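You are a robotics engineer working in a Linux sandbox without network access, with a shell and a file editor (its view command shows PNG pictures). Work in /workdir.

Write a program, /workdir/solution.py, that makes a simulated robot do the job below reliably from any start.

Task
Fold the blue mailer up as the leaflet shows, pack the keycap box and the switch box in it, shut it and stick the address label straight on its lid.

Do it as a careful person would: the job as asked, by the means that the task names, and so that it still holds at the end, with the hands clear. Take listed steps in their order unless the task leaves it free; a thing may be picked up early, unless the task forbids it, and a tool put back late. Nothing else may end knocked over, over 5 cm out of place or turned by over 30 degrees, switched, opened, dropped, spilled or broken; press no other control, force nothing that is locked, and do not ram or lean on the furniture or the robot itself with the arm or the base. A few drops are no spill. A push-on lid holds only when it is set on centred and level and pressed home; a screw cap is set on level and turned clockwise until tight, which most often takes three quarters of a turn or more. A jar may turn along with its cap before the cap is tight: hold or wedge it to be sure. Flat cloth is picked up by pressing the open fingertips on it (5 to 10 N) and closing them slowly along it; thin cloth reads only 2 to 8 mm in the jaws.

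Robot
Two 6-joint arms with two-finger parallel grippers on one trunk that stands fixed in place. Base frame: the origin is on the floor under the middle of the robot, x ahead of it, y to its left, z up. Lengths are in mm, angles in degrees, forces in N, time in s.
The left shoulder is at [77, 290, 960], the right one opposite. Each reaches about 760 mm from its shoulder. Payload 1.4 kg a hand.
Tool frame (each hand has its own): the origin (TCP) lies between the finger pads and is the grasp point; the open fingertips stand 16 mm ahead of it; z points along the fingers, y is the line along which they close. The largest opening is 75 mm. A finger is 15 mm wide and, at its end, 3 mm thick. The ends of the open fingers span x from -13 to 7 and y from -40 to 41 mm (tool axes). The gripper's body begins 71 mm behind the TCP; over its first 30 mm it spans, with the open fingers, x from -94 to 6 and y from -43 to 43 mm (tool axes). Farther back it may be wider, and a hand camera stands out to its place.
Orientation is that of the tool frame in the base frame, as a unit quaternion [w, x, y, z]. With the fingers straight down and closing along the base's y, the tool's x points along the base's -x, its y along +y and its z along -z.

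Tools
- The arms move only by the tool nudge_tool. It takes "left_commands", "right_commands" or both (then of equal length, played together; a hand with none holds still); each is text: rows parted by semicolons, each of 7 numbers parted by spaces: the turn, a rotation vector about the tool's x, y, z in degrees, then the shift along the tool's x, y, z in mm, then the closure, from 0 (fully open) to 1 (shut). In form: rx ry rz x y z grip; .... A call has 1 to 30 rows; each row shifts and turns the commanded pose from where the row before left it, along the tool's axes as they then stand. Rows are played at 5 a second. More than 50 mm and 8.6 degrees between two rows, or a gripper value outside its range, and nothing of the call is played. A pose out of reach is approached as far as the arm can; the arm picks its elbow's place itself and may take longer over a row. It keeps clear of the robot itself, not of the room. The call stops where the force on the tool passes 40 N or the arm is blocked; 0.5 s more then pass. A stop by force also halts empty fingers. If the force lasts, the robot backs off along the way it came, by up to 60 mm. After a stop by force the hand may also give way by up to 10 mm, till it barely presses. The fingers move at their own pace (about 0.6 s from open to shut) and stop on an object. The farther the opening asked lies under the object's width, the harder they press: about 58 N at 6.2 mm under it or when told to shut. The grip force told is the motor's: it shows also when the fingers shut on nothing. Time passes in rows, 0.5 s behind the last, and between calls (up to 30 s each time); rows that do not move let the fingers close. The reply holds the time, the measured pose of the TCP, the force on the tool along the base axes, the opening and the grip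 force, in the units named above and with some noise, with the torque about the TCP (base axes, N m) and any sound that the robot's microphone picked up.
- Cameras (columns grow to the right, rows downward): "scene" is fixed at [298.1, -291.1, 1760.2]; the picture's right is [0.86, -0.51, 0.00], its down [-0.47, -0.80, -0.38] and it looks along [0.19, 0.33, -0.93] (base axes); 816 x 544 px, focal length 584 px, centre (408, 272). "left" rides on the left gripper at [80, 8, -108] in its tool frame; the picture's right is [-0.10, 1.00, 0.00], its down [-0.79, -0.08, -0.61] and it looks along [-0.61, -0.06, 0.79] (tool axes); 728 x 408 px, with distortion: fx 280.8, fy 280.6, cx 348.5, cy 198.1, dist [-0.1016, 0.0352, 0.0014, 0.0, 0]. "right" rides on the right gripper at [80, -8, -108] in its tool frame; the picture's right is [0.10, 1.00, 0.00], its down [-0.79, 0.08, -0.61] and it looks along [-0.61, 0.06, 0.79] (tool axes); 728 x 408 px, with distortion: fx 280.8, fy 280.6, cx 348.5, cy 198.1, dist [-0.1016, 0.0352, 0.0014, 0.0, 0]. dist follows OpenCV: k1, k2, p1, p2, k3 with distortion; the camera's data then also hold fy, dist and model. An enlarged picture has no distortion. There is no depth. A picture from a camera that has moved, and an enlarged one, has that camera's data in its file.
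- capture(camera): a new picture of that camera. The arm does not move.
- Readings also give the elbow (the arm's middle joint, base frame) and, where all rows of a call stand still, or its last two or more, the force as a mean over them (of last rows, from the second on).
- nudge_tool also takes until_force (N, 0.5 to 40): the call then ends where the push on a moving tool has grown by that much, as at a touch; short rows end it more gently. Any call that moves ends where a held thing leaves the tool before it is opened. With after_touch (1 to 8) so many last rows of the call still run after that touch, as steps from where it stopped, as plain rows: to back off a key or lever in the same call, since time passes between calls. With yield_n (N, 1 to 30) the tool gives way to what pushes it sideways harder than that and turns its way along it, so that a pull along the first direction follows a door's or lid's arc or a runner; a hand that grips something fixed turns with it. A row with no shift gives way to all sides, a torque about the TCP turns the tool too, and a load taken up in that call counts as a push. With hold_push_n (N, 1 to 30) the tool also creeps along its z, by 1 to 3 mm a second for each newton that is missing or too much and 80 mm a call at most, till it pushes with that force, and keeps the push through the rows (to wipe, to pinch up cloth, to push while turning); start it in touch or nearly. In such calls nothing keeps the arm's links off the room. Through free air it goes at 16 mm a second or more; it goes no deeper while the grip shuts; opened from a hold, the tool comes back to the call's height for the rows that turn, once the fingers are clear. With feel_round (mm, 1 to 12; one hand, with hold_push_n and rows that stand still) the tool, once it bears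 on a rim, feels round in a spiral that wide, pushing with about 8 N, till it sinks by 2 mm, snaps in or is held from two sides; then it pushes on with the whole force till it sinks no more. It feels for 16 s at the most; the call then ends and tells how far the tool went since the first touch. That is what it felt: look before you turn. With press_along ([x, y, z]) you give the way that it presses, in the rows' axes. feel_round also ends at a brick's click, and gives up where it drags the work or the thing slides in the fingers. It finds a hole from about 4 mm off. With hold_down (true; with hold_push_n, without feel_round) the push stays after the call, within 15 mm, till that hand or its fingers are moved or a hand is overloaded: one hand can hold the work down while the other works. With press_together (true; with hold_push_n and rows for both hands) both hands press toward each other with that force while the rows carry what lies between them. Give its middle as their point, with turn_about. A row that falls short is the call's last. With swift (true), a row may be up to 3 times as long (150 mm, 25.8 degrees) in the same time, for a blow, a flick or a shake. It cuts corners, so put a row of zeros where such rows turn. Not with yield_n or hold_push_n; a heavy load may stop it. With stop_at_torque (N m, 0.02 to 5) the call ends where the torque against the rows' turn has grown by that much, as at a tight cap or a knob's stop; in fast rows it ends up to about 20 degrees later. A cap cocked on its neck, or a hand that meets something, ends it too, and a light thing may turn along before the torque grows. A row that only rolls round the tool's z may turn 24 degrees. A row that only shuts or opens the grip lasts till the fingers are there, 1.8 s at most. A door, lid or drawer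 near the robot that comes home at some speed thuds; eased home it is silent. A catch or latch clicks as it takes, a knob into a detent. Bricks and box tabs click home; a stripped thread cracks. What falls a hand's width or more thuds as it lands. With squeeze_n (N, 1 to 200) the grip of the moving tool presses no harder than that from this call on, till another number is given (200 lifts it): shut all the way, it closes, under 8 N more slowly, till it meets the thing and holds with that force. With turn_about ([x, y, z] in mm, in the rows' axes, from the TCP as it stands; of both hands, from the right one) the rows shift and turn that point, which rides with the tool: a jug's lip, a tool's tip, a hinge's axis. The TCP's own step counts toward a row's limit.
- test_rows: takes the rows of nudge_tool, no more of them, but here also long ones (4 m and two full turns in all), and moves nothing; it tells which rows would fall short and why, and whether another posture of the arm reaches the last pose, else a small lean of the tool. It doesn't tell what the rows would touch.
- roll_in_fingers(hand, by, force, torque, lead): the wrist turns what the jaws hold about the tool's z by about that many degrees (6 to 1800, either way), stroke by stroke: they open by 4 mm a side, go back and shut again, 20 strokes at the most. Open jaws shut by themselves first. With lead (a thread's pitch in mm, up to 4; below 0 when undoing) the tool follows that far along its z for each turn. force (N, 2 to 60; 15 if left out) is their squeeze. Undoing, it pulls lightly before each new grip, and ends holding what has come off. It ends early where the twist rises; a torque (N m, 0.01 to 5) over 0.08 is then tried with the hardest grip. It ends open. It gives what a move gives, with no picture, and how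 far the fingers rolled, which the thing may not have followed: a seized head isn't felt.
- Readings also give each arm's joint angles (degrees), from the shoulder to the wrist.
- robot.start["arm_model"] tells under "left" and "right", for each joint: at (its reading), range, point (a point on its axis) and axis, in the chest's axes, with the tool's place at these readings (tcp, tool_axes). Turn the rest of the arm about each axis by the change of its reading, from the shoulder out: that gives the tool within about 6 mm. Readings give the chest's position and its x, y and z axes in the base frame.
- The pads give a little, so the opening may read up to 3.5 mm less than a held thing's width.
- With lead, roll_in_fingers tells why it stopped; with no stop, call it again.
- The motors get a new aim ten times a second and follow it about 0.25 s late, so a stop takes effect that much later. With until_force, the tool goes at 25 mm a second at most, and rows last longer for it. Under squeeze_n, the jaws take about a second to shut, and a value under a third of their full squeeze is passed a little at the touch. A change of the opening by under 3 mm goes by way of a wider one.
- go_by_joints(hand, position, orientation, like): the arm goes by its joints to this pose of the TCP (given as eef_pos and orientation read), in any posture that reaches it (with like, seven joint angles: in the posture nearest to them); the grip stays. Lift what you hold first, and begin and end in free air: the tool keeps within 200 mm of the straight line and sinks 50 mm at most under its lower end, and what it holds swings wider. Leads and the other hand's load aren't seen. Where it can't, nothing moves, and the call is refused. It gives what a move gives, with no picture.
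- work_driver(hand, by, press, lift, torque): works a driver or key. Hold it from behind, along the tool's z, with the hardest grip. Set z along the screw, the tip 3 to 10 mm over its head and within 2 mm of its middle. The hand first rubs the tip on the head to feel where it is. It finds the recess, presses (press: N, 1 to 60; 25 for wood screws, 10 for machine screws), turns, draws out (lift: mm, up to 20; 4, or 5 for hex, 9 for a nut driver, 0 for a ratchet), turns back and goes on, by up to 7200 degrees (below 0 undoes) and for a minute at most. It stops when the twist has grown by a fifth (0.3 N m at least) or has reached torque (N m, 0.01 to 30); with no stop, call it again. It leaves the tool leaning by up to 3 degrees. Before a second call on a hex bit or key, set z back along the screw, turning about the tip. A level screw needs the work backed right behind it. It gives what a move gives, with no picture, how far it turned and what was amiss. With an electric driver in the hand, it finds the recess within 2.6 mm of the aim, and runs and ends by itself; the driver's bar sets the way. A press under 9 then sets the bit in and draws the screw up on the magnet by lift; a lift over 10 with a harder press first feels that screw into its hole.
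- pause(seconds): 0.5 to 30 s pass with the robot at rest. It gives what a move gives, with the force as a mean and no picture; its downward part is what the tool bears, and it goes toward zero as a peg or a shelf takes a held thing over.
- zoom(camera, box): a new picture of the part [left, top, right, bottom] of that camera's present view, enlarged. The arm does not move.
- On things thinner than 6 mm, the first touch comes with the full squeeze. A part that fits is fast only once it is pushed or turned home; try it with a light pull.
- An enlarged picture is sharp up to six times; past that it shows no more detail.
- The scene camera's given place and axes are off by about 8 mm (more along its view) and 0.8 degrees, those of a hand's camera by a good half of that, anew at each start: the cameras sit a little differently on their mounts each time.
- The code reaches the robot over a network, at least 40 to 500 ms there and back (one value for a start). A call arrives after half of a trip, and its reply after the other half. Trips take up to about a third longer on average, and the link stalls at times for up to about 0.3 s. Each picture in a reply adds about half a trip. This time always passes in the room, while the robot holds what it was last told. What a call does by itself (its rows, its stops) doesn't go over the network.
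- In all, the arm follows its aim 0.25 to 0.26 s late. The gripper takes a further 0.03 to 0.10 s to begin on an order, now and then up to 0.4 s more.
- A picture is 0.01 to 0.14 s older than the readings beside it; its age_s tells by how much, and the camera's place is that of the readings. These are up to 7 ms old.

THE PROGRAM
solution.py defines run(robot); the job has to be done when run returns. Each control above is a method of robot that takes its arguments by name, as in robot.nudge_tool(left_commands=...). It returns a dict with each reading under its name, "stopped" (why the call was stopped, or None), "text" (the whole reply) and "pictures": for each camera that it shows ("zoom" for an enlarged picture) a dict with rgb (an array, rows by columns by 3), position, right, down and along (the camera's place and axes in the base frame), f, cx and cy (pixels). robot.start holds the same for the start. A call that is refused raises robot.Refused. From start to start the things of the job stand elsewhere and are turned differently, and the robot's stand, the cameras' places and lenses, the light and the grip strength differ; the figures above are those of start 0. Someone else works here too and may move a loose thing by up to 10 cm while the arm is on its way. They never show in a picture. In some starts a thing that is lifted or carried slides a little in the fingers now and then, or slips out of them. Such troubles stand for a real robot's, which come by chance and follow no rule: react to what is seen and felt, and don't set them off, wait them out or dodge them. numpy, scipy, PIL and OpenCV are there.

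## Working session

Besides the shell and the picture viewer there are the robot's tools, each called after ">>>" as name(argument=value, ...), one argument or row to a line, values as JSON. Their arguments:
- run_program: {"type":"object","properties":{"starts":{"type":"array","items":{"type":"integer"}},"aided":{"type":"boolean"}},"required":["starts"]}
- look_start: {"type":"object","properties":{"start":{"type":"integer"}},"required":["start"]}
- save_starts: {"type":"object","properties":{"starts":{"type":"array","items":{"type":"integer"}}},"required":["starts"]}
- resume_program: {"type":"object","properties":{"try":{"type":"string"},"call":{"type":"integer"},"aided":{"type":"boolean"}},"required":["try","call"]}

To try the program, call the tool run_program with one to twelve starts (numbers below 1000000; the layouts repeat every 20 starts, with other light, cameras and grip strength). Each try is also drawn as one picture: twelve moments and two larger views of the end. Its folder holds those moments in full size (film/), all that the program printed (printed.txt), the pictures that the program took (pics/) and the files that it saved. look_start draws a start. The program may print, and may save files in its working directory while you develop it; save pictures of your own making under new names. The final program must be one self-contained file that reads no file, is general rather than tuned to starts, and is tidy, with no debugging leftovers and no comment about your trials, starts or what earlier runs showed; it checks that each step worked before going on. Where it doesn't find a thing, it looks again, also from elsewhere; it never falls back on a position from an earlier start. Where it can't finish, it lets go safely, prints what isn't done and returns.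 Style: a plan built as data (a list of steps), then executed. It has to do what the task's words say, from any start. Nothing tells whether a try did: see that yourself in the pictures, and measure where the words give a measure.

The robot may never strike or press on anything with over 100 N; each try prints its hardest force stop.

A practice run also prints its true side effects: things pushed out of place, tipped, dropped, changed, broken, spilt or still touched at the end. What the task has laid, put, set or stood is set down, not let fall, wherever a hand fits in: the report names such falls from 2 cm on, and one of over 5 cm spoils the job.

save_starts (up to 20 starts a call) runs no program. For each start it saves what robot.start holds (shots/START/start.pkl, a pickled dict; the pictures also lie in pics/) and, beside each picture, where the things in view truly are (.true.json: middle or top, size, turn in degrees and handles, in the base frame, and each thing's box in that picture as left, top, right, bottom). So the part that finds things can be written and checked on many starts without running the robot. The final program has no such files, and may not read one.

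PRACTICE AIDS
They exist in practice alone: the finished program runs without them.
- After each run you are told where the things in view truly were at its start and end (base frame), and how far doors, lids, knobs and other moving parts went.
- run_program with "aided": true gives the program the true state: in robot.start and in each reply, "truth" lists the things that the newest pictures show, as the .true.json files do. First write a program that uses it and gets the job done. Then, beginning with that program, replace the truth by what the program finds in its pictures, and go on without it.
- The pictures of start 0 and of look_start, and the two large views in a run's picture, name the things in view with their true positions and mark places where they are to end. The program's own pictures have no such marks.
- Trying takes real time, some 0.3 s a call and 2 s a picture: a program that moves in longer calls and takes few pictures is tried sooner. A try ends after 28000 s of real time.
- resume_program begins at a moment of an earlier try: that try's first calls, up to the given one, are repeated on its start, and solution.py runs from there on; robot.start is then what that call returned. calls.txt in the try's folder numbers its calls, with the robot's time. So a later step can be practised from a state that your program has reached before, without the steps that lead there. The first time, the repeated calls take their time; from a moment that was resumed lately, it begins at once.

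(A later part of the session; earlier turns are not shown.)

```bash
cd /workdir && cat src/motion.py src/room.py
```

```text
# ---------------------------------------------------------------- moving the arms

STIFFNESS = np.radians([80, 80, 80, 10, 10, 10])    # N m per degree of lag
JAWS = 75.0
TIP = np.array([0.5, 0, 16.0])


def yielding(side, q, force):
    """How far the joints trail their aim while the fingertips put a force on the world."""
    T, at, along = forward(side, q)
    return (cross(along, T[..., :3, :] @ (*TIP, 1) - at) * force).sum(-1).T / 1000 / STIFFNESS


class Trouble(Exception):
    """A step didn't come out as it should."""


class Stopped(Trouble):
    """An arm didn't play all its rows."""


class NoRoom(Trouble):
    def __str__(self):
        return "there is no room on the table for this"


class Aim:
    """A true tool pose, the opening of the jaws and the force that the fingertips are to put on the world."""

    def __init__(self, T, opening=0.0, force=(0, 0, 0)):
        self.T, self.opening, self.force = T, opening, np.asarray(force, float)

    def toward(self, other, s):
        return Aim(blend(self.T, other.T, s), (1 - s) * self.opening + s * other.opening,
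                   (1 - s) * self.force + s * other.force)

    def but(self, shift=(0, 0, 0), opening=None, force=(0, 0, 0)):
        return Aim(pose(p=shift) @ self.T, self.opening if opening is None else opening, force)

    def back(self, distance):
        return Aim(self.T @ pose(p=(0, 0, -distance)), self.opening)

    def placed(self, frame):
        return Aim(frame @ self.T, self.opening, frame[:3, :3] @ self.force)


class Arm:
    """One arm: its last reading and aim, the pose that its motors were told, its load and that load's origin, and its frame."""

    def __init__(self, side, reply):
        self.side, self.load, self.origin, self.frame = side, NO_LOAD, None, np.eye(4)
        self.read(reply)
        self.aim = Aim(read_pose(reply, side), self.opening)
        self.halt(reply)

    def halt(self, reply):
        """After a stop, the motors are told to stay about where the arm is."""
        self.told, self.aim, self.unsure = read_pose(reply, self.side), self.aim.but(), True
        self.wanted, self.sense, self.trim = self.q, np.zeros(6), np.zeros(6)

    def read(self, reply):
        self.q = inverse(self.side, read_pose(reply, self.side))[0]
        self.opening = reply[self.side + "_grip_width"]

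    def row(self, aim, q):
        """The next row, led ahead of the joint readings q by what friction and the aim's force will take."""
        self.sense = np.clip(self.sense + (q - self.wanted) / 0.12, -1, 1)
        friction = np.array([0.25, 0.2, 0.5, 0.5, 0.53, 0.47]) + (0, 0.06, 0, 0, 0, 0) * np.abs(gravity_torque(self.side, q))
        lead = q + self.sense * friction + self.trim + yielding(self.side, q, aim.force)
        told = forward(self.side, np.clip(lead, JOINT_RANGE[:, 0] + (3, 3, 22, 3, 3, 3), JOINT_RANGE[:, 1] - 3))[0]
        step = inv(self.told) @ told
        self.told, self.aim, self.wanted = told, aim, q
        return [*rotvec(step[:3, :3]), *step[:3, 3], np.clip(1 - aim.opening / JAWS, 0, 1)]


class Body:
    """Both arms, moved along true poses."""

    def __init__(self, robot):
        self.robot, self.belief = robot, Belief()
        self.arms = {side: Arm(side, robot.start) for side in SIGN}
        self.lenses = {name: View(name, picture) for name, picture in robot.start["pictures"].items()}
        self.gains = {name: white_balance(lens) for name, lens in self.lenses.items()}
        self.mounts = {side: inv(self.arms[side].told) @ self.lenses[side].told for side in SIGN}
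        self.clicks = 0

    def tool(self, side):
        return self.belief.tool(side, self.arms[side].q)

    def lag(self, side):
        return np.linalg.norm(apply(self.tool(side), TIP) - apply(self.arms[side].aim.T, TIP))

    def take(self, reply):
        for arm in self.arms.values():
            arm.read(reply)
        self.clicks += "click" in reply["text"]

    def reset(self, side, T):
        """Go to a pose as it is read, which also makes the motors' aim known."""
        arm = self.arms[side]
        x, y, z, w = Rotation.from_matrix(T[:3, :3]).as_quat()
        self.take(self.robot.go_by_joints(hand=side, position=T[:3, 3].tolist(), orientation=[w, x, y, z]))
        arm.told, arm.wanted, arm.sense, arm.unsure = T, inverse(side, T)[0], np.zeros(6), False
        arm.aim = Aim(self.belief.tool(side, arm.wanted), arm.aim.opening)

    def steps(self, side, aims, speed, by_joints):
        """The aims and joint readings, one for each row, along a way."""
        arm, out = self.arms[side], []
        last = Aim(self.belief.tool(side, arm.wanted), arm.aim.opening, arm.aim.force)
        last_q = arm.wanted
        for aim in aims:
            q = self.belief.joints(side, aim.T)
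            D = inv(last.T) @ aim.T
            effort = max(np.linalg.norm(D[:3, 3]), 4 * np.linalg.norm(rotvec(D[:3, :3])), 4 * np.abs(q - last_q).max())
            count = int(max(effort / (0.2 * speed), np.linalg.norm(aim.force - last.force) / 5,
                            abs(aim.opening - last.opening) / min(25, 0.4 * speed))) + 1
            for s in np.arange(1, count + 1) / count:
                between = last.toward(aim, s)
                out.append((between, last_q + s * (q - last_q) if by_joints else self.belief.joints(side, between.T)))
            last, last_q = aim, q
        return out

    def play(self, side, steps, **options):
        """Send the rows. Card that folds between the jaws can end a call as if it had slipped; the rest is then sent anew."""
        arm = self.arms[side]
        while steps:
            rows = np.array([arm.row(*step) for step in steps[:30]])
            swift = np.linalg.norm(rows[:, :3], axis=1).max() > 8.5 or np.linalg.norm(rows[:, 3:6], axis=1).max() > 49
            text = "; ".join(" ".join(f"{v:.4f}" for v in row) for row in rows)
            reply = self.robot.nudge_tool(swift=bool(swift), **{side + "_commands": text}, **options)
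            self.take(reply)
            why = reply["stopped"] or ("out of reach" if "short by" in reply["text"] else "")
            if why:
                for halted in self.arms.values() if reply["stopped"] else [arm]:
                    halted.halt(reply)
                if "left the tool" not in why:
                    arm.aim = Aim(self.tool(side), arm.aim.opening)
                    raise Stopped(f"the {side} arm was stopped ({why})")
            row = re.search(r"row (\d+)", why)
            steps = steps[int(row.group(1)) if row else 30:]

    def move(self, side, aims, speed, by_joints=False):
        self.play(side, self.steps(side, aims, speed, by_joints))

    def balls(self, side, aim=None):
        aim = aim or self.arms[side].aim
        return arm_balls(side, inverse(side, aim.T)[0], aim.opening, self.arms[side].load)

    def travel(self, side, aim, blocks, speed=300.0):
        """Take a hand to an aim through free air, round the blocks and the other arm."""
        arm, now = self.arms[side], self.arms[side].aim
        if inverse(side, aim.T)[1] < -2 or clearance(self.balls(side, aim), [TABLE] + TRUNK, self.balls(OTHER[side])) < 0:
            raise Trouble(f"the {side} hand can't get there")
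        way = route(side, inverse(side, now.T)[0], inverse(side, aim.T)[0], {now.opening, aim.opening},
                    arm.load, [TABLE] + TRUNK + blocks, self.balls(OTHER[side]))
        if way is None:
            raise Trouble(f"there is no clear way for the {side} hand")
        stops = [Aim(forward(side, q)[0], aim.opening) for q in way[:-1] for _ in range(2)]
        self.move(side, stops + [aim], speed, by_joints=True)
        if arm.unsure:
            self.reset(side, arm.told)
            self.move(side, [aim], speed)
        self.belief.loosen(side + " offset", 0.07)

    def settle(self, side, within=1.0):
        """Take out what friction has left between a free hand and its aim."""
        arm = self.arms[side]
        q = self.belief.joints(side, arm.aim.T)
        for _ in range(3):
            if self.lag(side) < within:
                break
            short = np.sign(q - arm.q) == np.sign(arm.sense)
            arm.trim = np.clip(np.where(short, arm.trim + (q - arm.q), 0), -1, 1)
            arm.wanted = arm.q
            self.play(side, [(arm.aim, q)])
        arm.trim = np.zeros(6)

    def picture(self, name, points=None, margin=0.0):
        """A new picture in which the arms are marked; with points, enlarged to hold them and a margin."""
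        if points is None:
            picture = self.robot.capture(camera=name)["pictures"][name]
        else:
            lens = self.lenses[name]
            camera = self.camera(lens) if name == "scene" else self.tool(name) @ self.mounts[name]
            points = np.concatenate([np.add(points, shift) for shift in np.r_[np.eye(3), -np.eye(3)] * margin])
            pixels = lens.project(apply(inv(camera), points))
            half = lens.size / 2 * np.clip((np.ptp(pixels, axis=0) / lens.size).max(), 1 / 6, 1)
            middle = np.clip((pixels.min(0) + pixels.max(0)) / 2, half, lens.size - half)
            box = [int(round(v)) for v in (*(middle - half), *(middle + half))]
            picture = self.robot.zoom(camera=name, box=box)["pictures"]["zoom"]
        view = View(name, picture, None if name == "scene" else self.arms[name].q, self.gains[name])
        for side, arm in self.arms.items():
            balls = shading_balls(side, inverse(side, self.tool(side))[0], arm.opening)
            view.cover(apply(inv(self.camera(view)), balls[:, :3]), balls[:, 3])
        return view

    def camera(self, view):
        return self.belief.camera(view)()

    def see_fingertips(self, side):
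        """Learn how the hand's camera sits from where it sees the open fingertips, with the blank behind them."""
        arm, mount = self.arms[side], self.mounts[side]
        frame = [(x, y, z) for x, z in ((20, 25), (-5, -15)) for y in (-58, 58)]
        view = self.picture(side, apply(self.tool(side), frame))
        tips = np.array([(5.6, s * (arm.opening / 2 + 1.0), 15.7) for s in (-1, 1)])
        guesses, behind = (view.project(apply(inv(mount), tips - (0, 0, back))) for back in (0, 20))
        found = [find_fingertip(view, guess, unit(guess - root)) for guess, root in zip(guesses, behind)]

        def miss(x):
            return (view.project(apply(inv(mount @ twist(self.belief.get(side + " mount", x))), tips)) - found).ravel()

        return all(tip is not None for tip in found) and self.belief.observe(miss, 0.15 * view.focal[0] / 150)

    def wait(self, seconds):
        self.take(self.robot.pause(seconds=seconds))


# ---------------------------------------------------------------- keeping clear

class Block:
    """A box-shaped thing: the pose of its middle and its size."""

    def __init__(self, T, size):
        self.T, self.size = T, np.asarray(size, float)

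    def distance(self, points):
        x, y, z = (np.abs((points - self.T[:3, 3]) @ self.T[:3, :3]) - self.size / 2).T
        outside = np.sqrt(np.maximum(x, 0) ** 2 + np.maximum(y, 0) ** 2 + np.maximum(z, 0) ** 2)
        return (outside + np.minimum(np.maximum(np.maximum(x, y), z), 0)).T

    def corners(self):
        return apply(self.T, cuboid(self.size) + self.size / 2 * Z)

    def balls(self):
        """Balls that cover a flat block."""
        x, y = self.size[:2] / 2 - 7
        return np.array([(*apply(self.T, (u, v, 0)), 13.0) for u in np.linspace(-x, x, 3) for v in np.linspace(-y, y, 5)])


TABLE = Block(pose(p=(500, 0, TABLE_Z - 100)), (2000, 2000, 200))
TRUNK = [Block(pose(p=(0, 0, 840)), (322, 800, 120)), Block(pose(p=(-40, 0, 1300)), (90, 90, 900))]


class Clutter:
    """The table's top, and all on it that isn't bare wood, as high as one picture allows it to be.

    Where the picture doesn't show the table, low things may lie.
    """

    HALF, CELL, LAYERS = 85, 8.0, 32

    def __init__(self, view, camera, panels, things):
        known = panels + things
        self.frame = standing(WORKSPACE, 0)
        planes = [inv(camera) @ self.frame @ pose(p=(0, 0, layer * self.CELL)) for layer in range(self.LAYERS)]
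        image, shown = plan_view(view, planes[0], self.HALF, self.CELL)
        wood = cv2.morphologyEx((is_wood(image) & (chroma(image)[0] < -0.3) & shown).astype(np.uint8), cv2.MORPH_OPEN, np.ones((3, 3)))
        _, blobs, stats, _ = cv2.connectedComponentsWithStats(wood)
        top = np.zeros_like(wood)
        bare = cv2.findNonZero(wood * (stats[blobs, cv2.CC_STAT_AREA] > 100)).reshape(-1, 2)
        cv2.fillConvexPoly(top, cv2.convexHull(np.int32(np.r_[bare, self.cells(np.concatenate(panels[:1] + things))[:0:-1].T + 0.5])), 1)
        self.inland = (ndimage.distance_transform_edt(top) - ndimage.distance_transform_edt(1 - top)) * self.CELL
        for points in known:
            outline = cv2.convexHull(np.int32(view.project(apply(inv(camera), points))))
            cv2.drawContours(view.open, [outline], 0, 0, -1)
            cv2.drawContours(view.open, [outline], 0, 0, 9)
        layers = [plan_view(view, plane, self.HALF, self.CELL) for plane in planes]
        filled = np.logical_and.accumulate([~is_wood(image) & (shown | (layer > 0)) for layer, (image, shown) in enumerate(layers)])
        image, shown = plan_view(view, planes[0], 4 * self.HALF, self.CELL / 4)
        thin = cv2.morphologyEx(np.uint8(~is_wood(image) & shown), cv2.MORPH_OPEN, np.ones((2, 2)))
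        filled[0] |= cv2.dilate(thin, np.ones((4, 4)))[::4, ::4] > 0
        filled &= self.inland > 20
        unseen = np.uint8(~layers[0][1])
        for points in known:
            outline = cv2.convexHull(np.int32(self.cells(points)[:0:-1].T))
            for thickness in (-1, 15):
                cv2.drawContours(unseen, [outline], 0, 0, thickness)
        filled[:2] |= cv2.dilate(unseen, np.ones((5, 5))) > 0
        self.gaps = (ndimage.distance_transform_edt(~filled) - 0.5) * self.CELL

    def cells(self, points):
        return np.moveaxis(apply(inv(self.frame), points)[..., ::-1] / self.CELL + (0, self.HALF, self.HALF), -1, 0)

    def distance(self, points):
        above = np.maximum(points[..., 2] - TABLE_Z - self.LAYERS * self.CELL, 0)
        return ndimage.map_coordinates(self.gaps, self.cells(points), order=1, mode="nearest") + above

    def support(self, points):
        """How far inside the table's edge points lie."""
        return ndimage.map_coordinates(self.inland, self.cells(points)[1:], order=1, mode="nearest")


def panel_blocks(T, angles):
    blocks = []
    for name, P in panel_poses(angles).items():
        low, high = np.min(PANELS[name][3], 0), np.max(PANELS[name][3], 0)
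        blocks.append(Block(T @ P @ pose(p=(*(low + high) / 2, 0)), (*(high - low), CARD)))
    return blocks


def make_hand():
    """Balls that fill the hand: x, y, z, radius, and the way they move as the jaws open."""
    finger = [(2, -6, 2, 2), (10, -14, 2, 3), (19, -22, 2.5, 4), (28, -30, 3.3, 4), (37, -38, 5, 4), (47, -47, 7.5, 4), (64, -88, 11.5, 5)]
    balls = [(x, s * r, 16 - back, r, s) for back, end, r, count in finger for x in np.linspace(end + r, 6 - r, count) for s in (-1, 1)]
    balls += [(x, y, z, 14, 0) for x in (-82, -57, -31, -6) for y in (-31, 0, 31) for z in (-72, -90)]
    balls += [(x, 0, -104, 10, 0) for x in (20, 40, 60)] + [(81, 0, -109, 21, 0)] + [(-44, 0, z, 31, 0) for z in (-115, -140, -166)]
    return np.array(balls, float)


HAND = make_hand()
BULKY = (HAND[:, 4] == 0).sum() + 10    # so many of an arm's last balls are not in its fingers
NO_LOAD = np.zeros((0, 4))


def arm_balls(side, q, opening, load=NO_LOAD):
    """The balls (x, y, z, radius) that fill a hand, its load, its wrist and its forearm."""
    T, at, along = forward(side, q)
    fore, out = (at[3] - at[2]) / 252, along[4] * SIGN[side]
    hand_balls = apply(T, np.concatenate([load[:, :3], HAND[:, :3] + HAND[:, 4:] * Y * opening / 2]))
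    wrist = [at[3], at[4] + 61 * out, at[3] + 0.18 * (at[4] - at[3]) + 36 * out]
    backward = 0.14 * cross(fore, along[2]) - fore
    middles = np.concatenate([hand_balls, np.stack(wrist + [at[3] + back * backward for back in range(40, 221, 30)], -2)], -2)
    radii = np.concatenate([load[:, 3], HAND[:, 3], [54, 37, 34] + [35] * 7])
    return np.concatenate([middles, radii[:, None] + 0 * middles[..., :1]], -1)


def shading_balls(side, q, opening):
    """Balls that cover all of an arm, as a camera sees it."""
    at = forward(side, q)[1]
    links = [(*(a + s * (b - a)), r) for a, b, r in ((at[1], at[2], 62), (at[2], at[3], 50)) for s in np.linspace(0, 1, 6)]
    return np.r_[arm_balls(side, q, opening) + (0, 0, 0, 5), links]


def shaded(eye, points, balls):
    """Whether balls hide each point from an eye."""
    rays, middles = points - eye, balls[:, :3] - eye
    along = rays @ middles.T / np.linalg.norm(rays, axis=1, keepdims=True)
    return ((middles ** 2).sum(1) - along ** 2 < balls[:, 3] ** 2).any(1)


def clearance(balls, blocks, other=None):
    """The least gap from an arm's balls to the blocks and to the other arm's balls."""
    middles, radii = balls[..., :3], balls[..., 3]
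    gaps = [(block.distance(middles) - radii).min(-1) for block in blocks]
    if other is not None:
        gaps.append(((cdist(middles.reshape(-1, 3), other[:, :3]) - other[:, 3]).min(-1).reshape(radii.shape) - radii).min(-1) - 10)
    return np.min(gaps, 0)


def arm_gap(balls, others):
    """The least gap between two arms, but for their fingers."""
    a, b = balls[..., -BULKY:, :3], others[..., -BULKY:, :3]
    squares = (a * a).sum(-1)[..., None] + (b * b).sum(-1)[..., None, :] - 2 * a @ b.swapaxes(-1, -2)
    return (np.sqrt(np.abs(squares)) - balls[..., -BULKY:, 3:] - others[..., None, -BULKY:, 3]).min((-1, -2))


def route(side, start, end, openings, load, blocks, other):
    """Joint angles to pass on a clear way from start to end; None if no such way is found."""
    def gaps(q):
        """The least gap to each block and to the other arm, over a stack of joint angles."""
        balls = np.concatenate([arm_balls(side, q, opening, load) for opening in openings])
        return np.array([clearance(balls, [block]).min() for block in blocks] + [clearance(balls, [], other).min()])

    def clear(a, b):
        return (gaps(np.linspace(a, b, int(np.abs(b - a).max() / 2.5) + 2)) > least).all()

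    at_ends = gaps(np.array([start, end]))
    least = np.minimum(at_ends, at_ends.min().clip(5, 18)) - 3
    if clear(start, end):
        return [end]
    random = np.random.default_rng(0)
    trees = [[start]], [[end]]
    for attempt in range(400):
        grown, far = trees[attempt % 2], trees[1 - attempt % 2]
        branch, spread = grown[random.integers(len(grown))], min(25 + attempt, 90)
        T = blend(forward(side, branch[-1])[0], forward(side, far[0][0])[0], max(0, random.uniform(-0.5, 0.6)))
        shift = spread * (random.normal(size=3) * 0.8 + (-0.2, 0.5 * SIGN[side], 0.9))
        q, margin = inverse(side, pose(p=shift) @ T @ pose(rot(random.normal(size=3) * spread / 8)))
        if margin < 5 or (gaps(q[None]) < least + 8).any() or not clear(branch[-1], q):
            continue
        grown.append(branch + [q])
        for meeting in sorted(far, key=lambda way: np.abs(way[-1] - q).max() + 15 * len(way))[:3]:
            if clear(q, meeting[-1]):
                return (grown[-1] + meeting[::-1])[::1 - 2 * (attempt % 2)][1:]
    return None
```

```bash
cd /workdir && cat src/strokes.py; cat tmp/dev.py; cat tmp/dry.py; cat sum show
```

```text
# ---------------------------------------------------------------- strokes, in the frame of the thing worked on
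# They are written for the right hand and the mailer's right half; hand() mirrors them for the left ones.

LABEL_PLACE = (20.0, 2.0)
LID_TOP = 58.0
LID_LEANS = (57, -48)
TUCK_LEANS = (57, -48, 30, -20)
PIN_STANCES = ((110, 0, 40), (90, 15, 40), (130, 10, 35))


def mirrored(side, v):
    return np.multiply(v, (-SIGN[side], 1, 1))


def hand(side, point, stance, opening=0.0, finger=0, force=(0, 0, 0)):
    """The aim that puts a fingertip (+1, -1, or 0 for the middle between them) on a point.

    stance: where the camera points (0 to the front, 90 outward), the tilt toward finger +1, the lean toward the camera.
    """
    azimuth, tilt, lean = stance
    camera, across, up = np.array([[sin(azimuth), -cos(azimuth), 0], [cos(azimuth), sin(azimuth), 0], [0, 0, 1]])
    tilted, closing = up * cos(tilt) + across * sin(tilt), across * cos(tilt) - up * sin(tilt)
    x, z = mirrored(side, [camera * cos(lean) - tilted * sin(lean), -tilted * cos(lean) - camera * sin(lean)])
    R = np.c_[x, np.cross(z, x), z]
    return Aim(pose(R, mirrored(side, point - closing * finger * opening / 2) - R @ TIP), opening, mirrored(side, force))


def from_side(side, point, tilt, lean, opening=0.0, finger=0):
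    """An aim with the hand leaning out to its side. Its camera is below the fingers or, with a lean below 0, above them."""
    s = np.sign(lean)
    return hand(side, point, (90 * s, tilt * s, lean), opening, finger * s)


def on(panel, u, v, angles, off=0.0):
    """Where a point of the flat blank comes to lie; off is its distance from the panel's middle, toward the outer face."""
    return apply(panel_poses(angles)[panel], (u, v, -off))


class Hold:
    """A way to hold the mailer: the hand comes to an aim from an offset, and presses with a force or else grips.

    bends: the angles that the grip gives to creases.
    """

    def __init__(self, side, aim, outside, force=0.0, brace=0.0, bends=()):
        self.side, self.aim, self.outside, self.force, self.bends = side, aim, mirrored(side, outside), force, dict(bends)
        self.way = [aim.but(self.outside), aim.but(force=(0, -brace, -force))]


def floor_hold(side):
    return Hold(side, hand(side, (10, 5, 1.5), (90, 0, 0), 70), (0, 0, 62), 6)


def braced_hold(side, stance):
    return Hold(side, hand(side, (60, 22, 2.5), stance), (0, 0, 50), 13, 3)


def flap_hold(side, stance):
    return Hold(side, hand(side, (122, -6, 2.5), stance), (0, 0, 50), 12)


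def wall_hold(side):
    return Hold(side, wall_grip(side, 86, 40), (25, -8, 50), bends={"front": 86})


def lid_hold(side, lean, angles):
    return Hold(side, lid_grip(side, lean, angles["back"], angles["lid"], 40), (75, 5, 30))


def tuck_hold(side, angles):
    upright = 90 - angles["back"] - angles["lid"]
    tilt = np.clip(upright - angles["tuck"], -35, 0)
    return Hold(side, hand(side, on("tuck", -25, 213, angles), (90, tilt, 3), 60), 62 * np.array([0, sin(tilt), cos(tilt)]),
                bends={"tuck": upright - tilt})


def tuck_end_hold(side, lean, angles):
    slope = angles["lid"] + angles["tuck"]
    return Hold(side, tuck_grip(side, lean, angles["lid"], angles["tuck"], 36), (50, -20 * sin(slope), 20 * cos(slope)))


def top_hold(side, x=0.0, y=2.0, opening=70.0, force=8.0):
    return Hold(side, hand(side, mirrored(side, (x, y, LID_TOP - 1)), (0, 0, 10), opening), (0, 0, 28), force)


def nip(side, flap, x, tilt, opening=0.0, force=13.0):
    """One fingertip presses on the card behind a flap's crease, the other is beyond its edge; the hand tilts about the first."""
    inward, behind = {"front": (1, 12), "tuck": (-1, 14)}[flap]
    point = (x, PANELS[flap][1][1] + inward * behind, 1.5)
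    return hand(side, point, (90, inward * tilt, 0), opening or 64, inward).but(opening=opening, force=-force * Z)


def nip_landing(side, flap, x, slant=-3.0):
    down = nip(side, flap, x, slant, JAWS)
    return [down.but(z * Z) for z in (55, 6, 1)] + [down, down]


def nip_levering(side, flap, x, slant, tilt):
    return [nip(side, flap, x, t) for t in [slant] + list(np.arange(slant, tilt, 2.0)) + [tilt] * 4]


def front_push(side, lean, now):
    """One finger comes down before the front wall's raised edge and pushes it up and over."""
    def at_edge(angle, force=(0, 0, 0), gap=0.0, up=0.0):
        height = 56.6 * sin(angle) - min(56.6 * sin(now), 14)
        return hand(side, (-22, -50.5 - 56.6 * cos(angle) - gap, height + 5 * sin(lean) + up), (90, -9, lean), JAWS, -1, force)

    way = [at_edge(now, gap=10, up=45), at_edge(now, gap=10)] + [at_edge(now, (0, 3.5, 0))] * 2
    way += [at_edge(angle, (0, 4, 0.5)) for angle in np.linspace(now, max(now, 60), 4)]
    return way + [hand(side, on("front", -22, -94 - 5 * sin(lean), {"front": angle}, 1.5), (90, tilt, lean), opening, -1, (0, *force))
                  for angle, tilt, opening, force in ((80, -9, 50, (3.6, 1)), (95, -9, 36, (3.7, 0)), (115, -15, 24, (3.5, -1.3)),
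                                                      (135, -21, 24, (3.2, -2.5)), (155, -24, 24, (3.5, -4)))]


def lid_arc(side, lean):
    """The jaws hold the tuck flap's foot and lead it round the back wall's crease, pulling the lid straight."""
    way = []
    for angle, tilt, pull in ((0, 18, 0), (10, 18, 0), (25, 18, 0), (45, 18, 0), (60, 18, 0.5), (75, 18, 0.5), (92, 18, 0.5),
                              (105, 18, 1), (120, 28, 1), (130, 33, 1.2), (140, 37, 1.5), (150, 40, 1.5)):
        outward, onward = np.array([[0, cos(angle), sin(angle)], [0, -sin(angle), cos(angle)]])
        point = (-25, 50.5 - 8 * sin(tilt), 8 * cos(tilt)) + 154.2 * outward
        way.append(hand(side, point, (90, -tilt, lean), force=(pull * outward + onward) * (angle > 0)))
    return way


def wall_grip(side, front, opening=0.0):
    return hand(side, on("front", 42, -80.5, {"front": front}), (90, front - 90, 30), opening)


def lid_grip(side, lean, back, lid=0.0, opening=0.0):
    return from_side(side, on("lid", 56, 160, {"back": back, "lid": lid}), 90 - back - lid, lean, opening)


def tuck_grip(side, lean, lid, tuck, opening=0.0):
    return from_side(side, on("tuck", 48, 229, {"back": 90, "lid": lid, "tuck": tuck}), -lid - tuck, lean, opening)


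def side_grip(side, height, opening=0.0, force=0.0):
    return hand(side, (76.5, 16, height), (0, 0, 47), opening, 0, (0, 0, -force))


def side_lifted(side):
    """The pose of the mailer that lifts the flap on one side."""
    return pose(p=(0, 0, 3)) @ hinge((80.25 * SIGN[side], 0, 0), (0, SIGN[side], 0), 10)


def ear_sweep(side, wall, angle):
    """A fingertip's way round an ear's crease, from outside."""
    ear, way = f"right {wall} ear", []
    for turn in (-25, 0, 25, 50, 75, 100, 125, 158):
        share = max(turn, 0) / 158
        if wall == "back":
            v, angles, stance = 65, {wall: np.interp(turn, (0, 25, 125, 158), (angle, 82, 78, 66))}, (0, 48 + 10 * share, 30 + 5 * share)
        else:
            v, angles, stance = -65, {wall: angle}, (0, 48 + 4 * share, 20 - 8 * share)
        point, inward = (on(ear, 109, v, {**angles, ear: turn}, off) for off in (4, 3))
        way.append(hand(side, point, stance, force=1.2 * (turn > 0) * (inward - point)))
    return [way[0].but(mirrored(side, (35, 0, 30)))] + way


def under_flap(side):
    return [hand(side, apply(side_lifted("right"), (x, -5, z)), (0, 52, 20)) for x, z in ((222, -8), (215, -27), (178, -24), (178, -10))]


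def flap_roll(side, bent=False):
    """One fingertip leads the flap up, over the ears and down inside, while the other comes to back the outer wall.

    A flap that has been rolled before stands half up and is bent over already.
    """
    states = ((53, 95, 37, 54), (53, 100, 36, 50), (72, 100, 30, 47)) if bent else (
        (40, 0, 52, 0), (60, 0, 48, 0), (78, 0, 42, 0), (90, 0, 40, 10), (90, 25, 36, 30), (90, 50, 32, 42), (90, 75, 28, None))
    way = []
    for outer, over, tilt, span in states + ((90, 100, 24, None), (90, 125, 18, None), (90, 150, 10, None), (90, 170, 3, None)):
        top = min(0.7 * over, 90)
        point = on("right inner", 179, -8, {"right outer": outer, "right top": top, "right inner": over - top}, 2.5)
        span = (82.5 - point[0]) / cos(tilt) if span is None else span
        way.append(hand(side, point, (0, tilt, 15 + outer / 4), span, -1))
    return way + [side_grip(side, 21, 22).but(mirrored(side, (-4, 0, -3)))]


def wing_sweep(side, lean, lid):
    way = [from_side(side, on("lid", u, 155, {"back": 90, "lid": lid}, -ahead), -lid, lean + 5, 48, -1)
           for u, ahead in ((102, -14), (102, 4), (97, 24), (84, 34), (67, 33), (52, 26), (45, 18))]
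    return [way[0].but(mirrored(side, (35, 0, 10)))] + way


def wing_grip(side, lean, lid):
    return from_side(side, on("lid", 44, 155, {"back": 90, "lid": lid}, 2), -lid, lean + 5, 9, 1)


def wing_exit(side, lean, lid):
    return [wing_grip(side, lean, lid).but(mirrored(side, shift), opening) for shift, opening in (((0, -9, 0), 34), ((20, -20, 0), 66), ((60, -20, 15), 66))]


def tuck_sweep(side, lid, now=0.0):
    way = [hand(side, on("tuck", 15, 241.7, {"back": 90, "lid": lid, "tuck": tuck}, 2.5), (90, 10 - lid + tuck / 5, 25), 56, -1,
                -2.0 * (tuck > now) * np.array([0, cos(lid + tuck), sin(lid + tuck)]))
           for tuck in [now - 22] + [angle for angle in (15, 45, 75, 100) if angle > now]]
    return [way[0].but(40 * Z)] + way + [over_tuck(side, lid, 120, 2)]


def on_lid(side, lid, tilt, opening, force=0.0):
    return hand(side, on("lid", 15, 167.7, {"back": 90, "lid": lid}, 1.5), (90, tilt, 25), opening, 1, (0, 0, -force))


def over_tuck(side, lid, tuck, force):
    """One fingertip on the lid and the other on the tuck flap, which they keep bent."""
    angles = {"tuck": tuck}
    return on_lid(side, lid, 90 - lid - tuck / 2, np.linalg.norm(on("tuck", 0, 241.7, angles, 1.5) - on("lid", 0, 167.7, angles, 1.5)), force)


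def lid_closing(side, now):
    return ([over_tuck(side, lid, 120, 3.5) for lid in (25, 38, 50, 60, 70) if lid > now + 5]
            + [on_lid(side, *state) for state in ((71, -20, 48, 3.5), (74, 0, 58, 3), (90, 10, 70, 3), (92, 10, 70, 6))])


def front_squaring(side):
    """One fingertip stays on the shut lid while the other pushes the front wall upright."""
    return [on_lid(side, 92, -20, opening, 6) for opening in (70, 40, 40)]


def box_press(side, stance, y):
    return Hold(side, hand(side, (0, y, 14.5), stance, 16), (0, 0, 35), 6)


def box_grip(side, lean, opening=0.0):
    return hand(side, (0, lean - 37, 6), (0, 0, lean), opening)


def box_lowering(side, lean, size, half):
    """The box comes in over the front wall, touches the upright lid, and goes down along it."""
    x, y = mirrored(half, 48 - np.divide(size, 2))[:2]
    place = box_grip(side, lean).but((x, y + 1, 2))
    return [place.but((0, -15, 80)), place.but((0, 4, 68)), place.but((0, 0, 52)), place.but((0, 0, 4)), place.but(force=(0, 0, -4))]


def label_grip(side, stance, y, z, opening=0.0):
    """The lower fingertip at a point under the label's middle line."""
    return hand(side, (0, y, z), stance, opening, -1)


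def label_scoop(side, stance):
    return [label_grip(side, stance, *state) for state in ((-50, 35, 40), (-54, -11, 40), (-25, -14, 40), (-25, 2, 26))]


def label_laying(side, lean):
    """The hanging label's far end touches the lid first; then the jaws swing down about it."""
    way = [label_grip(side, (90, -50, lean), LABEL[1] / 2 - 70 * cos(slope), LID_TOP + 1 + 70 * sin(slope)) for slope in np.linspace(45, 13, 4)]
    return [aim.but((*LABEL_PLACE, 0)) for aim in [way[0].but((0, 0, 25))] + way]


def label_hold(side, stance):
    return Hold(side, hand(side, (5, 12, LID_TOP - 0.5), stance, 22).but((*LABEL_PLACE, 0)), (10, 0, 30), 5)

# ---- development helpers
import pickle,time,os,sys,traceback
np.set_printoptions(suppress=True,linewidth=200,precision=1)
cv2.setNumThreads(1)
_out=open('log.txt','w');L,R='left','right'
def say(*a): print(*a,file=_out,flush=True)
SHORT={'front wall':'front','back wall':'back','lid':'lid','tuck flap':'tuck'}
for _s in SIGN:
    for _a,_b in [('front ear','front ear'),('back ear','back ear'),('lid wing','wing'),('outer wall','outer'),('wall top','top'),('inner wall','inner')]: SHORT[f'{_s} {_a}']=f'{_s} {_b}'
def abbr(n): return ''.join(w[0] for w in n.split()).upper() if ' ' in n else n
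class Spy:
    def __init__(self,robot,n=0):
        self.r=robot;self.n=n;self.start=self.reply=robot.start;self.Refused=robot.Refused;self.t=0;self.fresh={}
    def __getattr__(self,k):
        f=getattr(self.r,k)
        def g(**kw):
            self.n+=1
            r=self.reply=f(**kw);self.t=r.get('t',self.t)
            if r.get('pictures'): self.fresh={t['name']:t for t in r.get('truth',[])}
            odd=[l for l in r['text'].splitlines() if k in('nudge_tool','go_by_joints','pause') and not l.startswith(('t:','left_','right_','chest','left joints allow','right joints allow','stops so far'))]
            if odd: say('   !',self.n,odd)
            return r
        return g
    def angles(self):
        A={SHORT[n[12:]]:t['now'] for n,t in self.fresh.items() if n[12:] in SHORT};m=self.fresh.get('blue mailer')
        for n,t in self.fresh.items():
            if n.endswith(' ear') and m and n.split()[3] not in A:
                s,w=n.split()[2:4];v=rot((0,0,-m['yaw']))@t['axis']*SIGN[s]*(1 if w=='back' else -1);A[w]=np.degrees(np.arctan2(v[2],v[1]*(1 if w=='back' else -1)))
        return A
def ints(v): return ','.join(f'{x:.0f}' for x in v)
def cmp(b,label=''):
    m=b.robot.fresh.get('blue mailer');A=b.robot.angles();B=b.belief;last=b.__dict__.setdefault('shown',{})
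    e=f"err {ints(B.get('mailer')-(*m['centre'][:2],m['yaw']))}"+(f" TILT {m['tilt']}" if m['tilt']>1 else '') if m else ''
    show=[k for k,v in B.angles().items() if abs(v-last.get(k,0))>2.5 or abs(A.get(k,v)-v)>3.5]
    say(' ',b.robot.n,label,ints(B.get('mailer')),e,' '.join(f'{abbr(k)}={b.angle(k):.0f}'+(f'/{A[k]:.0f}' if k in A else '') for k in show));last.update({k:b.angle(k) for k in show})
def hpeek(b,side,label='',w=80):
    b.picture(side,apply(b.tool(side),[(x,y,z) for x,z in((25,30),(-15,-15)) for y in(-w,w)]));cmp(b,f'hpeek {label} w={b.arms[side].opening}')
def peek(b,label=''): b.picture('scene',b.card(),40);cmp(b,f'peek {label}')
def where(b,side,label=''):
    a=b.arms[side];M=inv(a.frame)
    say('    ',side,label,'aim',ints(apply(M@a.aim.T,TIP)),'is',ints(apply(M@b.tool(side),TIP)),'lag',inverse(side,a.told)[0]-a.q,'w',a.opening,'F',ints(b.robot.reply.get(side+'_wrist_force',[])))
CLS={k:globals()[k] for k in('Block','Clutter','Job','Arm','Aim','Belief','View','Fit')}
def dump(o):
    if type(o).__name__ in CLS: return ('@',type(o).__name__,{k:dump(v) for k,v in o.__dict__.items() if k not in('robot','rgb','open')})
    if isinstance(o,dict): return {k:dump(v) for k,v in o.items()}
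    if isinstance(o,list): return [dump(v) for v in o]
    return o.astype(np.float32) if isinstance(o,np.ndarray) and o.size>20000 else o
def undump(o):
    if isinstance(o,tuple) and len(o)==3 and isinstance(o[0],str) and o[0]=='@':
        c=CLS[o[1]];x=c.__new__(c);x.__dict__.update({k:undump(v) for k,v in o[2].items()});return x
    if isinstance(o,dict): return {k:undump(v) for k,v in o.items()}
    if isinstance(o,list): return [undump(v) for v in o]
    return o
import gzip
def save(b,name):
    with gzip.open(f'ck_{name}.pkl','wb',1) as f: pickle.dump((b.robot.n,dump(b)),f)
    r=b.robot.reply
    open(f'ck_{name}.key','w').write(repr([float(b.robot.t),*[float(v) for a in b.arms.values() for v in a.q]]))
def auto(robot):
    import glob
    r=robot.start
    if 'left_eef_pos' not in r: r=robot.pause(seconds=0.5);extra=1
    else: extra=0
    q=np.concatenate([inverse(s,read_pose(r,s))[0] for s in SIGN])
    d,k=min((round(np.abs(np.array(eval(open(k).read()))[1:]-q).max(),1),k) for k in glob.glob('/workdir/runs/*/ck_*.key') if not FROM or int(k.split('ck_')[1][:-4]) in FROM)
    run,name=k.split('/')[-2],int(k.split('ck_')[1][:-4]);b=load(robot,run,name);b.robot.n+=extra;b.robot.t=r['t']
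    if d>0.3: say('BAD MATCH',d,k)
    return b,name
FROM=()
def load(robot,run,name):
    Arm.unsure=False;Bench.least_room=LEAST_ROOM;Job.cramped=False;Belief.locked=set()
    n,d=pickle.load(gzip.open(f'/workdir/runs/{run}/ck_{name}.pkl'));b=undump(d);b.robot=Spy(robot,n);b.doubts=[{}];return b
_pics=open('looks.pkl','wb')
def _wrap():
    look,picture,pinch,best=Bench.look,Body.picture,Bench.pinch,Bench.best_site
    def look2(b,name,*a,**k):
        r=look(b,name,*a,**k);f=b.belief.fit;cmp(b,f"{name[0]}{'' if r else ' UNSEEN'} {f.found}-{f.clashes}");return r
    def picture2(b,*a,**k):
        v=picture(b,*a,**k);pickle.dump(dict(n=b.robot.n,view=dump(v),gain=b.gains[v.name],open=cv2.imencode('.png',v.open)[1],belief=dump(b.belief),truth=b.robot.fresh,tools={s:b.tool(s) for s in SIGN}),_pics);_pics.flush();return v
    def pinch2(b,side,*a):
        w=pinch(b,side,*a)
        if PINCH: where(b,side,f'pinch {b.robot.n}')
        return w
    def best2(b,*a,**k):
        r=best(b,*a,**k)
        if r and sys._getframe(2).f_code.co_name=='carry' or r and r[1]<-3 and sys._getframe(2).f_code.co_name=='bring': say('   site',ints(r[0]),round(r[1]))
        return r
    Bench.look,Body.picture,Bench.pinch,Bench.best_site=look2,picture2,pinch2,best2
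    ch=Job.choose
    def ch2(b,*a,**k): r=ch(b,*a,**k);say('   chose',str(r).replace(' ','').replace('np.float64',''));return r
    Job.choose=ch2
_wrap();PINCH=1
def steps(b,first=0,last=99,tries=1):
    for i,(name,f,args) in list(enumerate(PLAN))[first:last+1]:
        say(f'## {i} {name} call {b.robot.n} t {b.robot.t} cpu {time.process_time():.0f}')
        if i>2: save(b,i)
        if b.robot.t>TMAX: say('TIME');return
        for k in range(tries):
            try:
                if k: b.recover()
                f(b,*args);b.doubts=[{}];b.least_room=LEAST_ROOM;break
            except Exception as e: b.cramped=isinstance(e,NoRoom);say('TROUBLE',i,repr(e),[f'{x.name}:{x.line[:40]}' for x in traceback.extract_tb(e.__traceback__)[1:4]])
        else: peek(b,'failed');return
    say(f'## {i+1} DONE call {b.robot.n} t {b.robot.t} cpu {time.process_time():.0f}');save(b,i+1);return 'ok'
def trace(b,side,l,*names):
    b.picture(side);m=b.robot.fresh.get('blue mailer',dict(centre=[0]*3,yaw=0,tilt=0));a=b.arms[side];M=inv(a.frame);w=a.opening;A=b.robot.angles()
    say('  ',b.robot.n,l,'aim',ints(apply(M@a.aim.T,TIP)),'is',ints(apply(M@b.tool(side),TIP)),'w',w,*[f'{abbr(n)}={A.get(n,-99):.0f}' for n in names],ints(m['centre']),m['yaw'],m['tilt'])
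def stepwise(test,*names):
    st=Bench.stroke
    def st2(b,side,aims,speed=80.):
        if test(side,aims,speed):
            for i,a in enumerate(aims): st(b,side,[a],speed);trace(b,side,i,*names)
        else: st(b,side,aims,speed)
    Bench.stroke=st2
def _wrap2():
    reset=Body.reset
    def r2(b,side,T):
        a=b.arms[side]
        if b.robot.n>3: say('   RESET',b.robot.n,side,inverse(side,a.told)[0]-a.q)
        reset(b,side,T)
    Body.reset=r2
_wrap2()
def relock(b):
    b.belief.locked=set()
    for s in SIGN:
        for c,a in zip([f'{s} {p}' for p in('outer','top','inner','front ear','back ear')]+['back'],(89.6,83,96,89.5,89.5,90.5)): b.belief.lock(c,a)
def stepwise2(test,*names,cam=lambda side:OTHER[side]):
    st=Bench.stroke
    def st2(b,side,aims,speed=80.):
        if test(side,aims,speed):
            for i,a in enumerate(aims):
                st(b,side,[a],speed);c=cam(side)
                b.picture(c,b.card(),40) if c=='scene' else b.picture(c)
                m=b.robot.fresh.get('blue mailer',dict(centre=[0]*3,yaw=0,tilt=0));arm=b.arms[side];M=inv(arm.frame);A=b.robot.angles()
                say('  ',b.robot.n,i,'aim',ints(apply(M@arm.aim.T,TIP)),'is',ints(apply(M@b.tool(side),TIP)),'w',arm.opening,*[f'{abbr(n)}={A.get(n,-99):.0f}' for n in names],ints(m['centre']),m['yaw'],m['tilt'])
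        else: st(b,side,aims,speed)
    Bench.stroke=st2
TMAX=1150
def lab(b,l=''):
    F=b.robot.fresh;t=F.get('address label');m=F.get('blue mailer')
    if t: say('     label',l,{k:v for k,v in t.items() if k in('centre','yaw','tilt')},*(['rel',ints(rot((0,0,-m['yaw']))@np.subtract(t['centre'],m['centre'])),t['yaw']-m['yaw']] if m else []),{abbr(k):round(v) for k,v in b.robot.angles().items() if k in('lid','front','tuck')})
# offline run of the plan with perfect motion and no vision
exec(open('/workdir/tmp/lib.py').read());import json,traceback
class Fake:
    Refused=Exception
    def __init__(s,n): s.start=pickle.load(open(f'/workdir/shots/{n}/start.pkl','rb'))
log=[];rowsum=[0]
def play(self,s,w,**k):
    rowsum[0]+=len(w)*.2+1
    m=np.min([[inverse(s,forward(s,q)[0])[1]]+[clearance(arm_balls(s,q,a.opening),*z) for z in((TRUNK,),([t for n,t in self.things.items() if n not in SKIP],),([],self.balls(OTHER[s])))] for a,q in w[::-2]],0)
    a=self.arms[s];a.aim,a.wanted=w[-1];a.q=a.wanted;a.opening=a.aim.opening if a.aim.opening>0 or a.opening>50 or not(self.exits[s] or len(a.load)) else a.opening
    if (m<(2,8,0,4)).any(): log.append(f'!{s[0]}{sys._getframe(3).f_lineno}{m.round().astype(int).tolist()}')
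def pinch(self,s,aims,f):
    _p(self,s,aims,f);fr=sys._getframe(1)
    self.clicks+=fr.f_code.co_name=='press_home'
    w={'pick_box':lambda:fr.f_locals['size'][0],'press_home':lambda:9-f/100}.get(fr.f_code.co_name,lambda:2)();self.arms[s].opening=w;return w
def reset(self,s,T): a=self.arms[s];a.q=a.wanted=inverse(s,T)[0];a.aim=Aim(T,75)
def best(self,*a):
    t=time.time();r=_b(self,*a);return r
def sf(self,work,*a,**k):
    r=_sf(self,work,*a,**k)
    if sys._getframe(1).f_code.co_name=='rate' or not r or k: return r
    log.append(f'{r[0].round().astype(int).tolist()}:{r[1]:.0f}'.replace(' ',''))
    if r.room<6:
        fr=standing(r.place);o=[]
        for wi,(s,aims,p) in enumerate(work):
            for i,a in enumerate(aims):
                q,rm=inverse(s,fr@a.T);b=arm_balls(s,q,a.opening)
                g={f'j{np.minimum(q-JOINT_RANGE[:,0],JOINT_RANGE[:,1]-q).argmin()+1 if rm==range_room(q) else "far"}':rm-3,'trunk':clearance(arm_balls(s,q+yielding(s,q,fr[:3,:3]@a.force),a.opening),TRUNK)-19,**{n[:4]:clearance(b,[t])-5 for n,t in self.things.items()}}
                m=self.margin(s,[a],fr,p)
                if m<min(g.values())-.5: g['arm']=m
                o+=[(v,f'{wi}.{i}{n}') for n,v in g.items()]
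        o+=[(t.distance(apply(fr,card_points(self.belief.angles()))).min(),'card-'+n[:4]) for n,t in self.things.items()]+[(self.things['clutter'].support(apply(fr,rectangle(60,50))).min(),'edge')]
        log[-1]+=':'+','.join(n for v,n in sorted(o)[:4] if v<r.room+7)
    return r
_sf=Bench.site_for;Bench.site_for=sf
def ch(self,work,*c,**k): r=_ch(self,work,*c,**k);log.append('<'+''.join(x[0] if isinstance(x,str) else str(list(o).index(x)) for x,o in zip(r,c))+'>:99');return r
_ch=Job.choose;Job.choose=ch
_p,_b=Bench.pinch,Bench.best_site
Body.play=play;Bench.pinch=pinch;Body.reset=reset;Bench.best_site=best
Body.see_fingertips=lambda *a,**k:True
def look(self,name,scans=None,outcomes=None):
    for c,v in(('front',16),('tuck',50)):
        if c in (scans or {}) and self.angle(c)<v: self.belief.expect(c,v,1)
    if outcomes is LID_OUTCOMES: self.belief.expect('lid',90,1);self.belief.expect('tuck',88,1)
    return True
Bench.look=look
_ph=Job.press_home
Job.press_home=lambda s,side:_ph(s,side) or True
Body.settle=Body.wait=Body.picture=Body.camera=Job.survey=Job.sight_box=Job.sight_label=lambda *a,**k:None
find_box=find_label=lambda v,c,g,*a,**k:(g,1)
Bench.search_near=lambda *a:True
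_dr=Bench.drag
def dr(s,side,a,b):
    if sys._getframe(1).f_code.co_name=='slide_box': log.append(f'slide{side[0]}{(b-a)[:2]}:0')
    _dr(s,side,a,b)
Bench.drag=dr
def find_label(v,c,g,*a,**k): return g,float(sys._getframe(1).f_locals['self'].arms[sys._getframe(1).f_locals['side']].aim.opening>5)
def find_box(v,c,g,*a,**k): return g,1
Job.label_on_lid=lambda s:np.array([20,0,0])
def lidd(self,side):
    aims = [hand(side, (70, -40, 85), (azimuth, 0, lean), JAWS) for lean in (40, 28) for azimuth in (90, 70)]
    aim = max(aims, key=lambda aim: min(self.margin(side, [aim], self.belief.mailer()), 8));self.reach(side,[aim]);return True
Job.lid_is_down=lidd
def start(self):
    T={t['name']:t for f in glob.glob(f'/workdir/shots/{N}/pics/*.true.json') for t in json.load(open(f))['things']}
    for s in SIGN: self.reset(s,self.parking[s]);self.belief.expect(s+' sag',[0]*6,.1)
    if os.path.exists(f'/workdir/tmp/lay/{N}.pkl'):
        d=pickle.load(open(f'/workdir/tmp/lay/{N}.pkl','rb'));self.belief.expect('mailer',d.pop('site'),1)
        for n,v in d.items(): c=Clutter if n=='clutter' else Block;o=c.__new__(c);o.__dict__.update(v);self.things[n]=o
        for n in BOXES:
            if os.environ.get('NOBOX') and self.things[n].distance(self.card()).min()<float(os.environ['NOBOX']): del self.things[n]
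        if 'switch box' not in self.things: self.things['switch box']=box_block('switch box',standing((*T['switch box']['centre'][:2],T['switch box']['yaw']),17))
        return
    P=lambda n,h:standing((*T[n]['centre'][:2],T[n]['yaw']),h)
    self.belief.expect('mailer',site_of(P('blue mailer',0)),1);known=[apply(self.belief.mailer(),EDGES[n][0]) for n in PANELS]
    for n in BOXES:
        if n in T: self.things[n]=box_block(n,P(n,17))
    if 'address label' in T: l=P('address label',75);self.things.update(feeder=feeder_block(l),label=Block(l,(*LABEL,10)))
    c=self.things['clutter']=Block(pose(p=(1300,0,0)),(1000,3000,3000));c.support=lambda p:p[...,0]-200
PLAN[0]=("start",start,())
for N in map(int,sys.argv[1:]):
    j=Job(Fake(N));t0=time.time();rowsum[0]=0;out=[]
    for name,f,args in PLAN[:int(os.environ.get("TO",99))]:
        log.clear();SKIP=(args[0],) if f is Job.pack else tuple(BOXES) if f is Job.find_things else ('label','feeder') if 'label' in name else ()
        try:
            j.least_room=float(os.environ.get('LR',LEAST_ROOM))
            for k in range(4):
                try: f(j,*args);break
                except NoRoom:
                    if k==3: raise
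                    log.append('NOROOM:0');j.cramped=True;j.recover()
        except (Trouble,KeyError) as e: log.append(f'TROUBLE {e} @{[x.lineno for x in traceback.extract_tb(e.__traceback__) if "job" in x.filename]}');j.exits={s:[] for s in SIGN};[reset(j,s,j.parking[s]) for s in SIGN]
        if os.environ.get('V') or any(l[0] in'!T' or int(l.split(':')[1])<6 for l in log): out.append(f'  {name.replace("the ","")}: '+' '.join(dict.fromkeys(log)).replace(':99',''))
    print(N,'cpu',round(time.time()-t0),'robot s',round(rowsum[0]),*out,sep='\n' if 0 else ' ' if not out else '\n'.replace('\n',' ') ) if not out else print(N,'cpu',round(time.time()-t0),'robot s',round(rowsum[0]),'\n'+'\n'.join(out))
#!/bin/bash
cd /workdir; n=${B:-$(ls runs | tail -1 | cut -c1-3)}; date
for d in runs/${n}_*; do echo "${d#runs/}: $(grep '^##' $d/log.txt | tail -1)"; grep -E 'TROUBLE|^   !' $d/log.txt | grep -v "heard: click'\]\|left the tool" | cut -c1-${W:-230} | sed 's/^ */      /'; done
#!/bin/bash
# show logs of the newest batch (or batch $B), from step $1 on, for starts $2...
cd /workdir; n=${B:-$(ls runs | tail -1 | cut -c1-3)}; from=$1; shift; date
for d in $(if [ $# = 0 ]; then ls -d runs/${n}_*; else for s in "$@"; do echo runs/${n}_start$s; done; fi); do echo "=== $d"; sed -n "/^## $from /,/^## ${TO:-99} /p" $d/log.txt | grep -Ev "${SKIP:-XXXX}" | cut -c1-${W:-200}; done
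```

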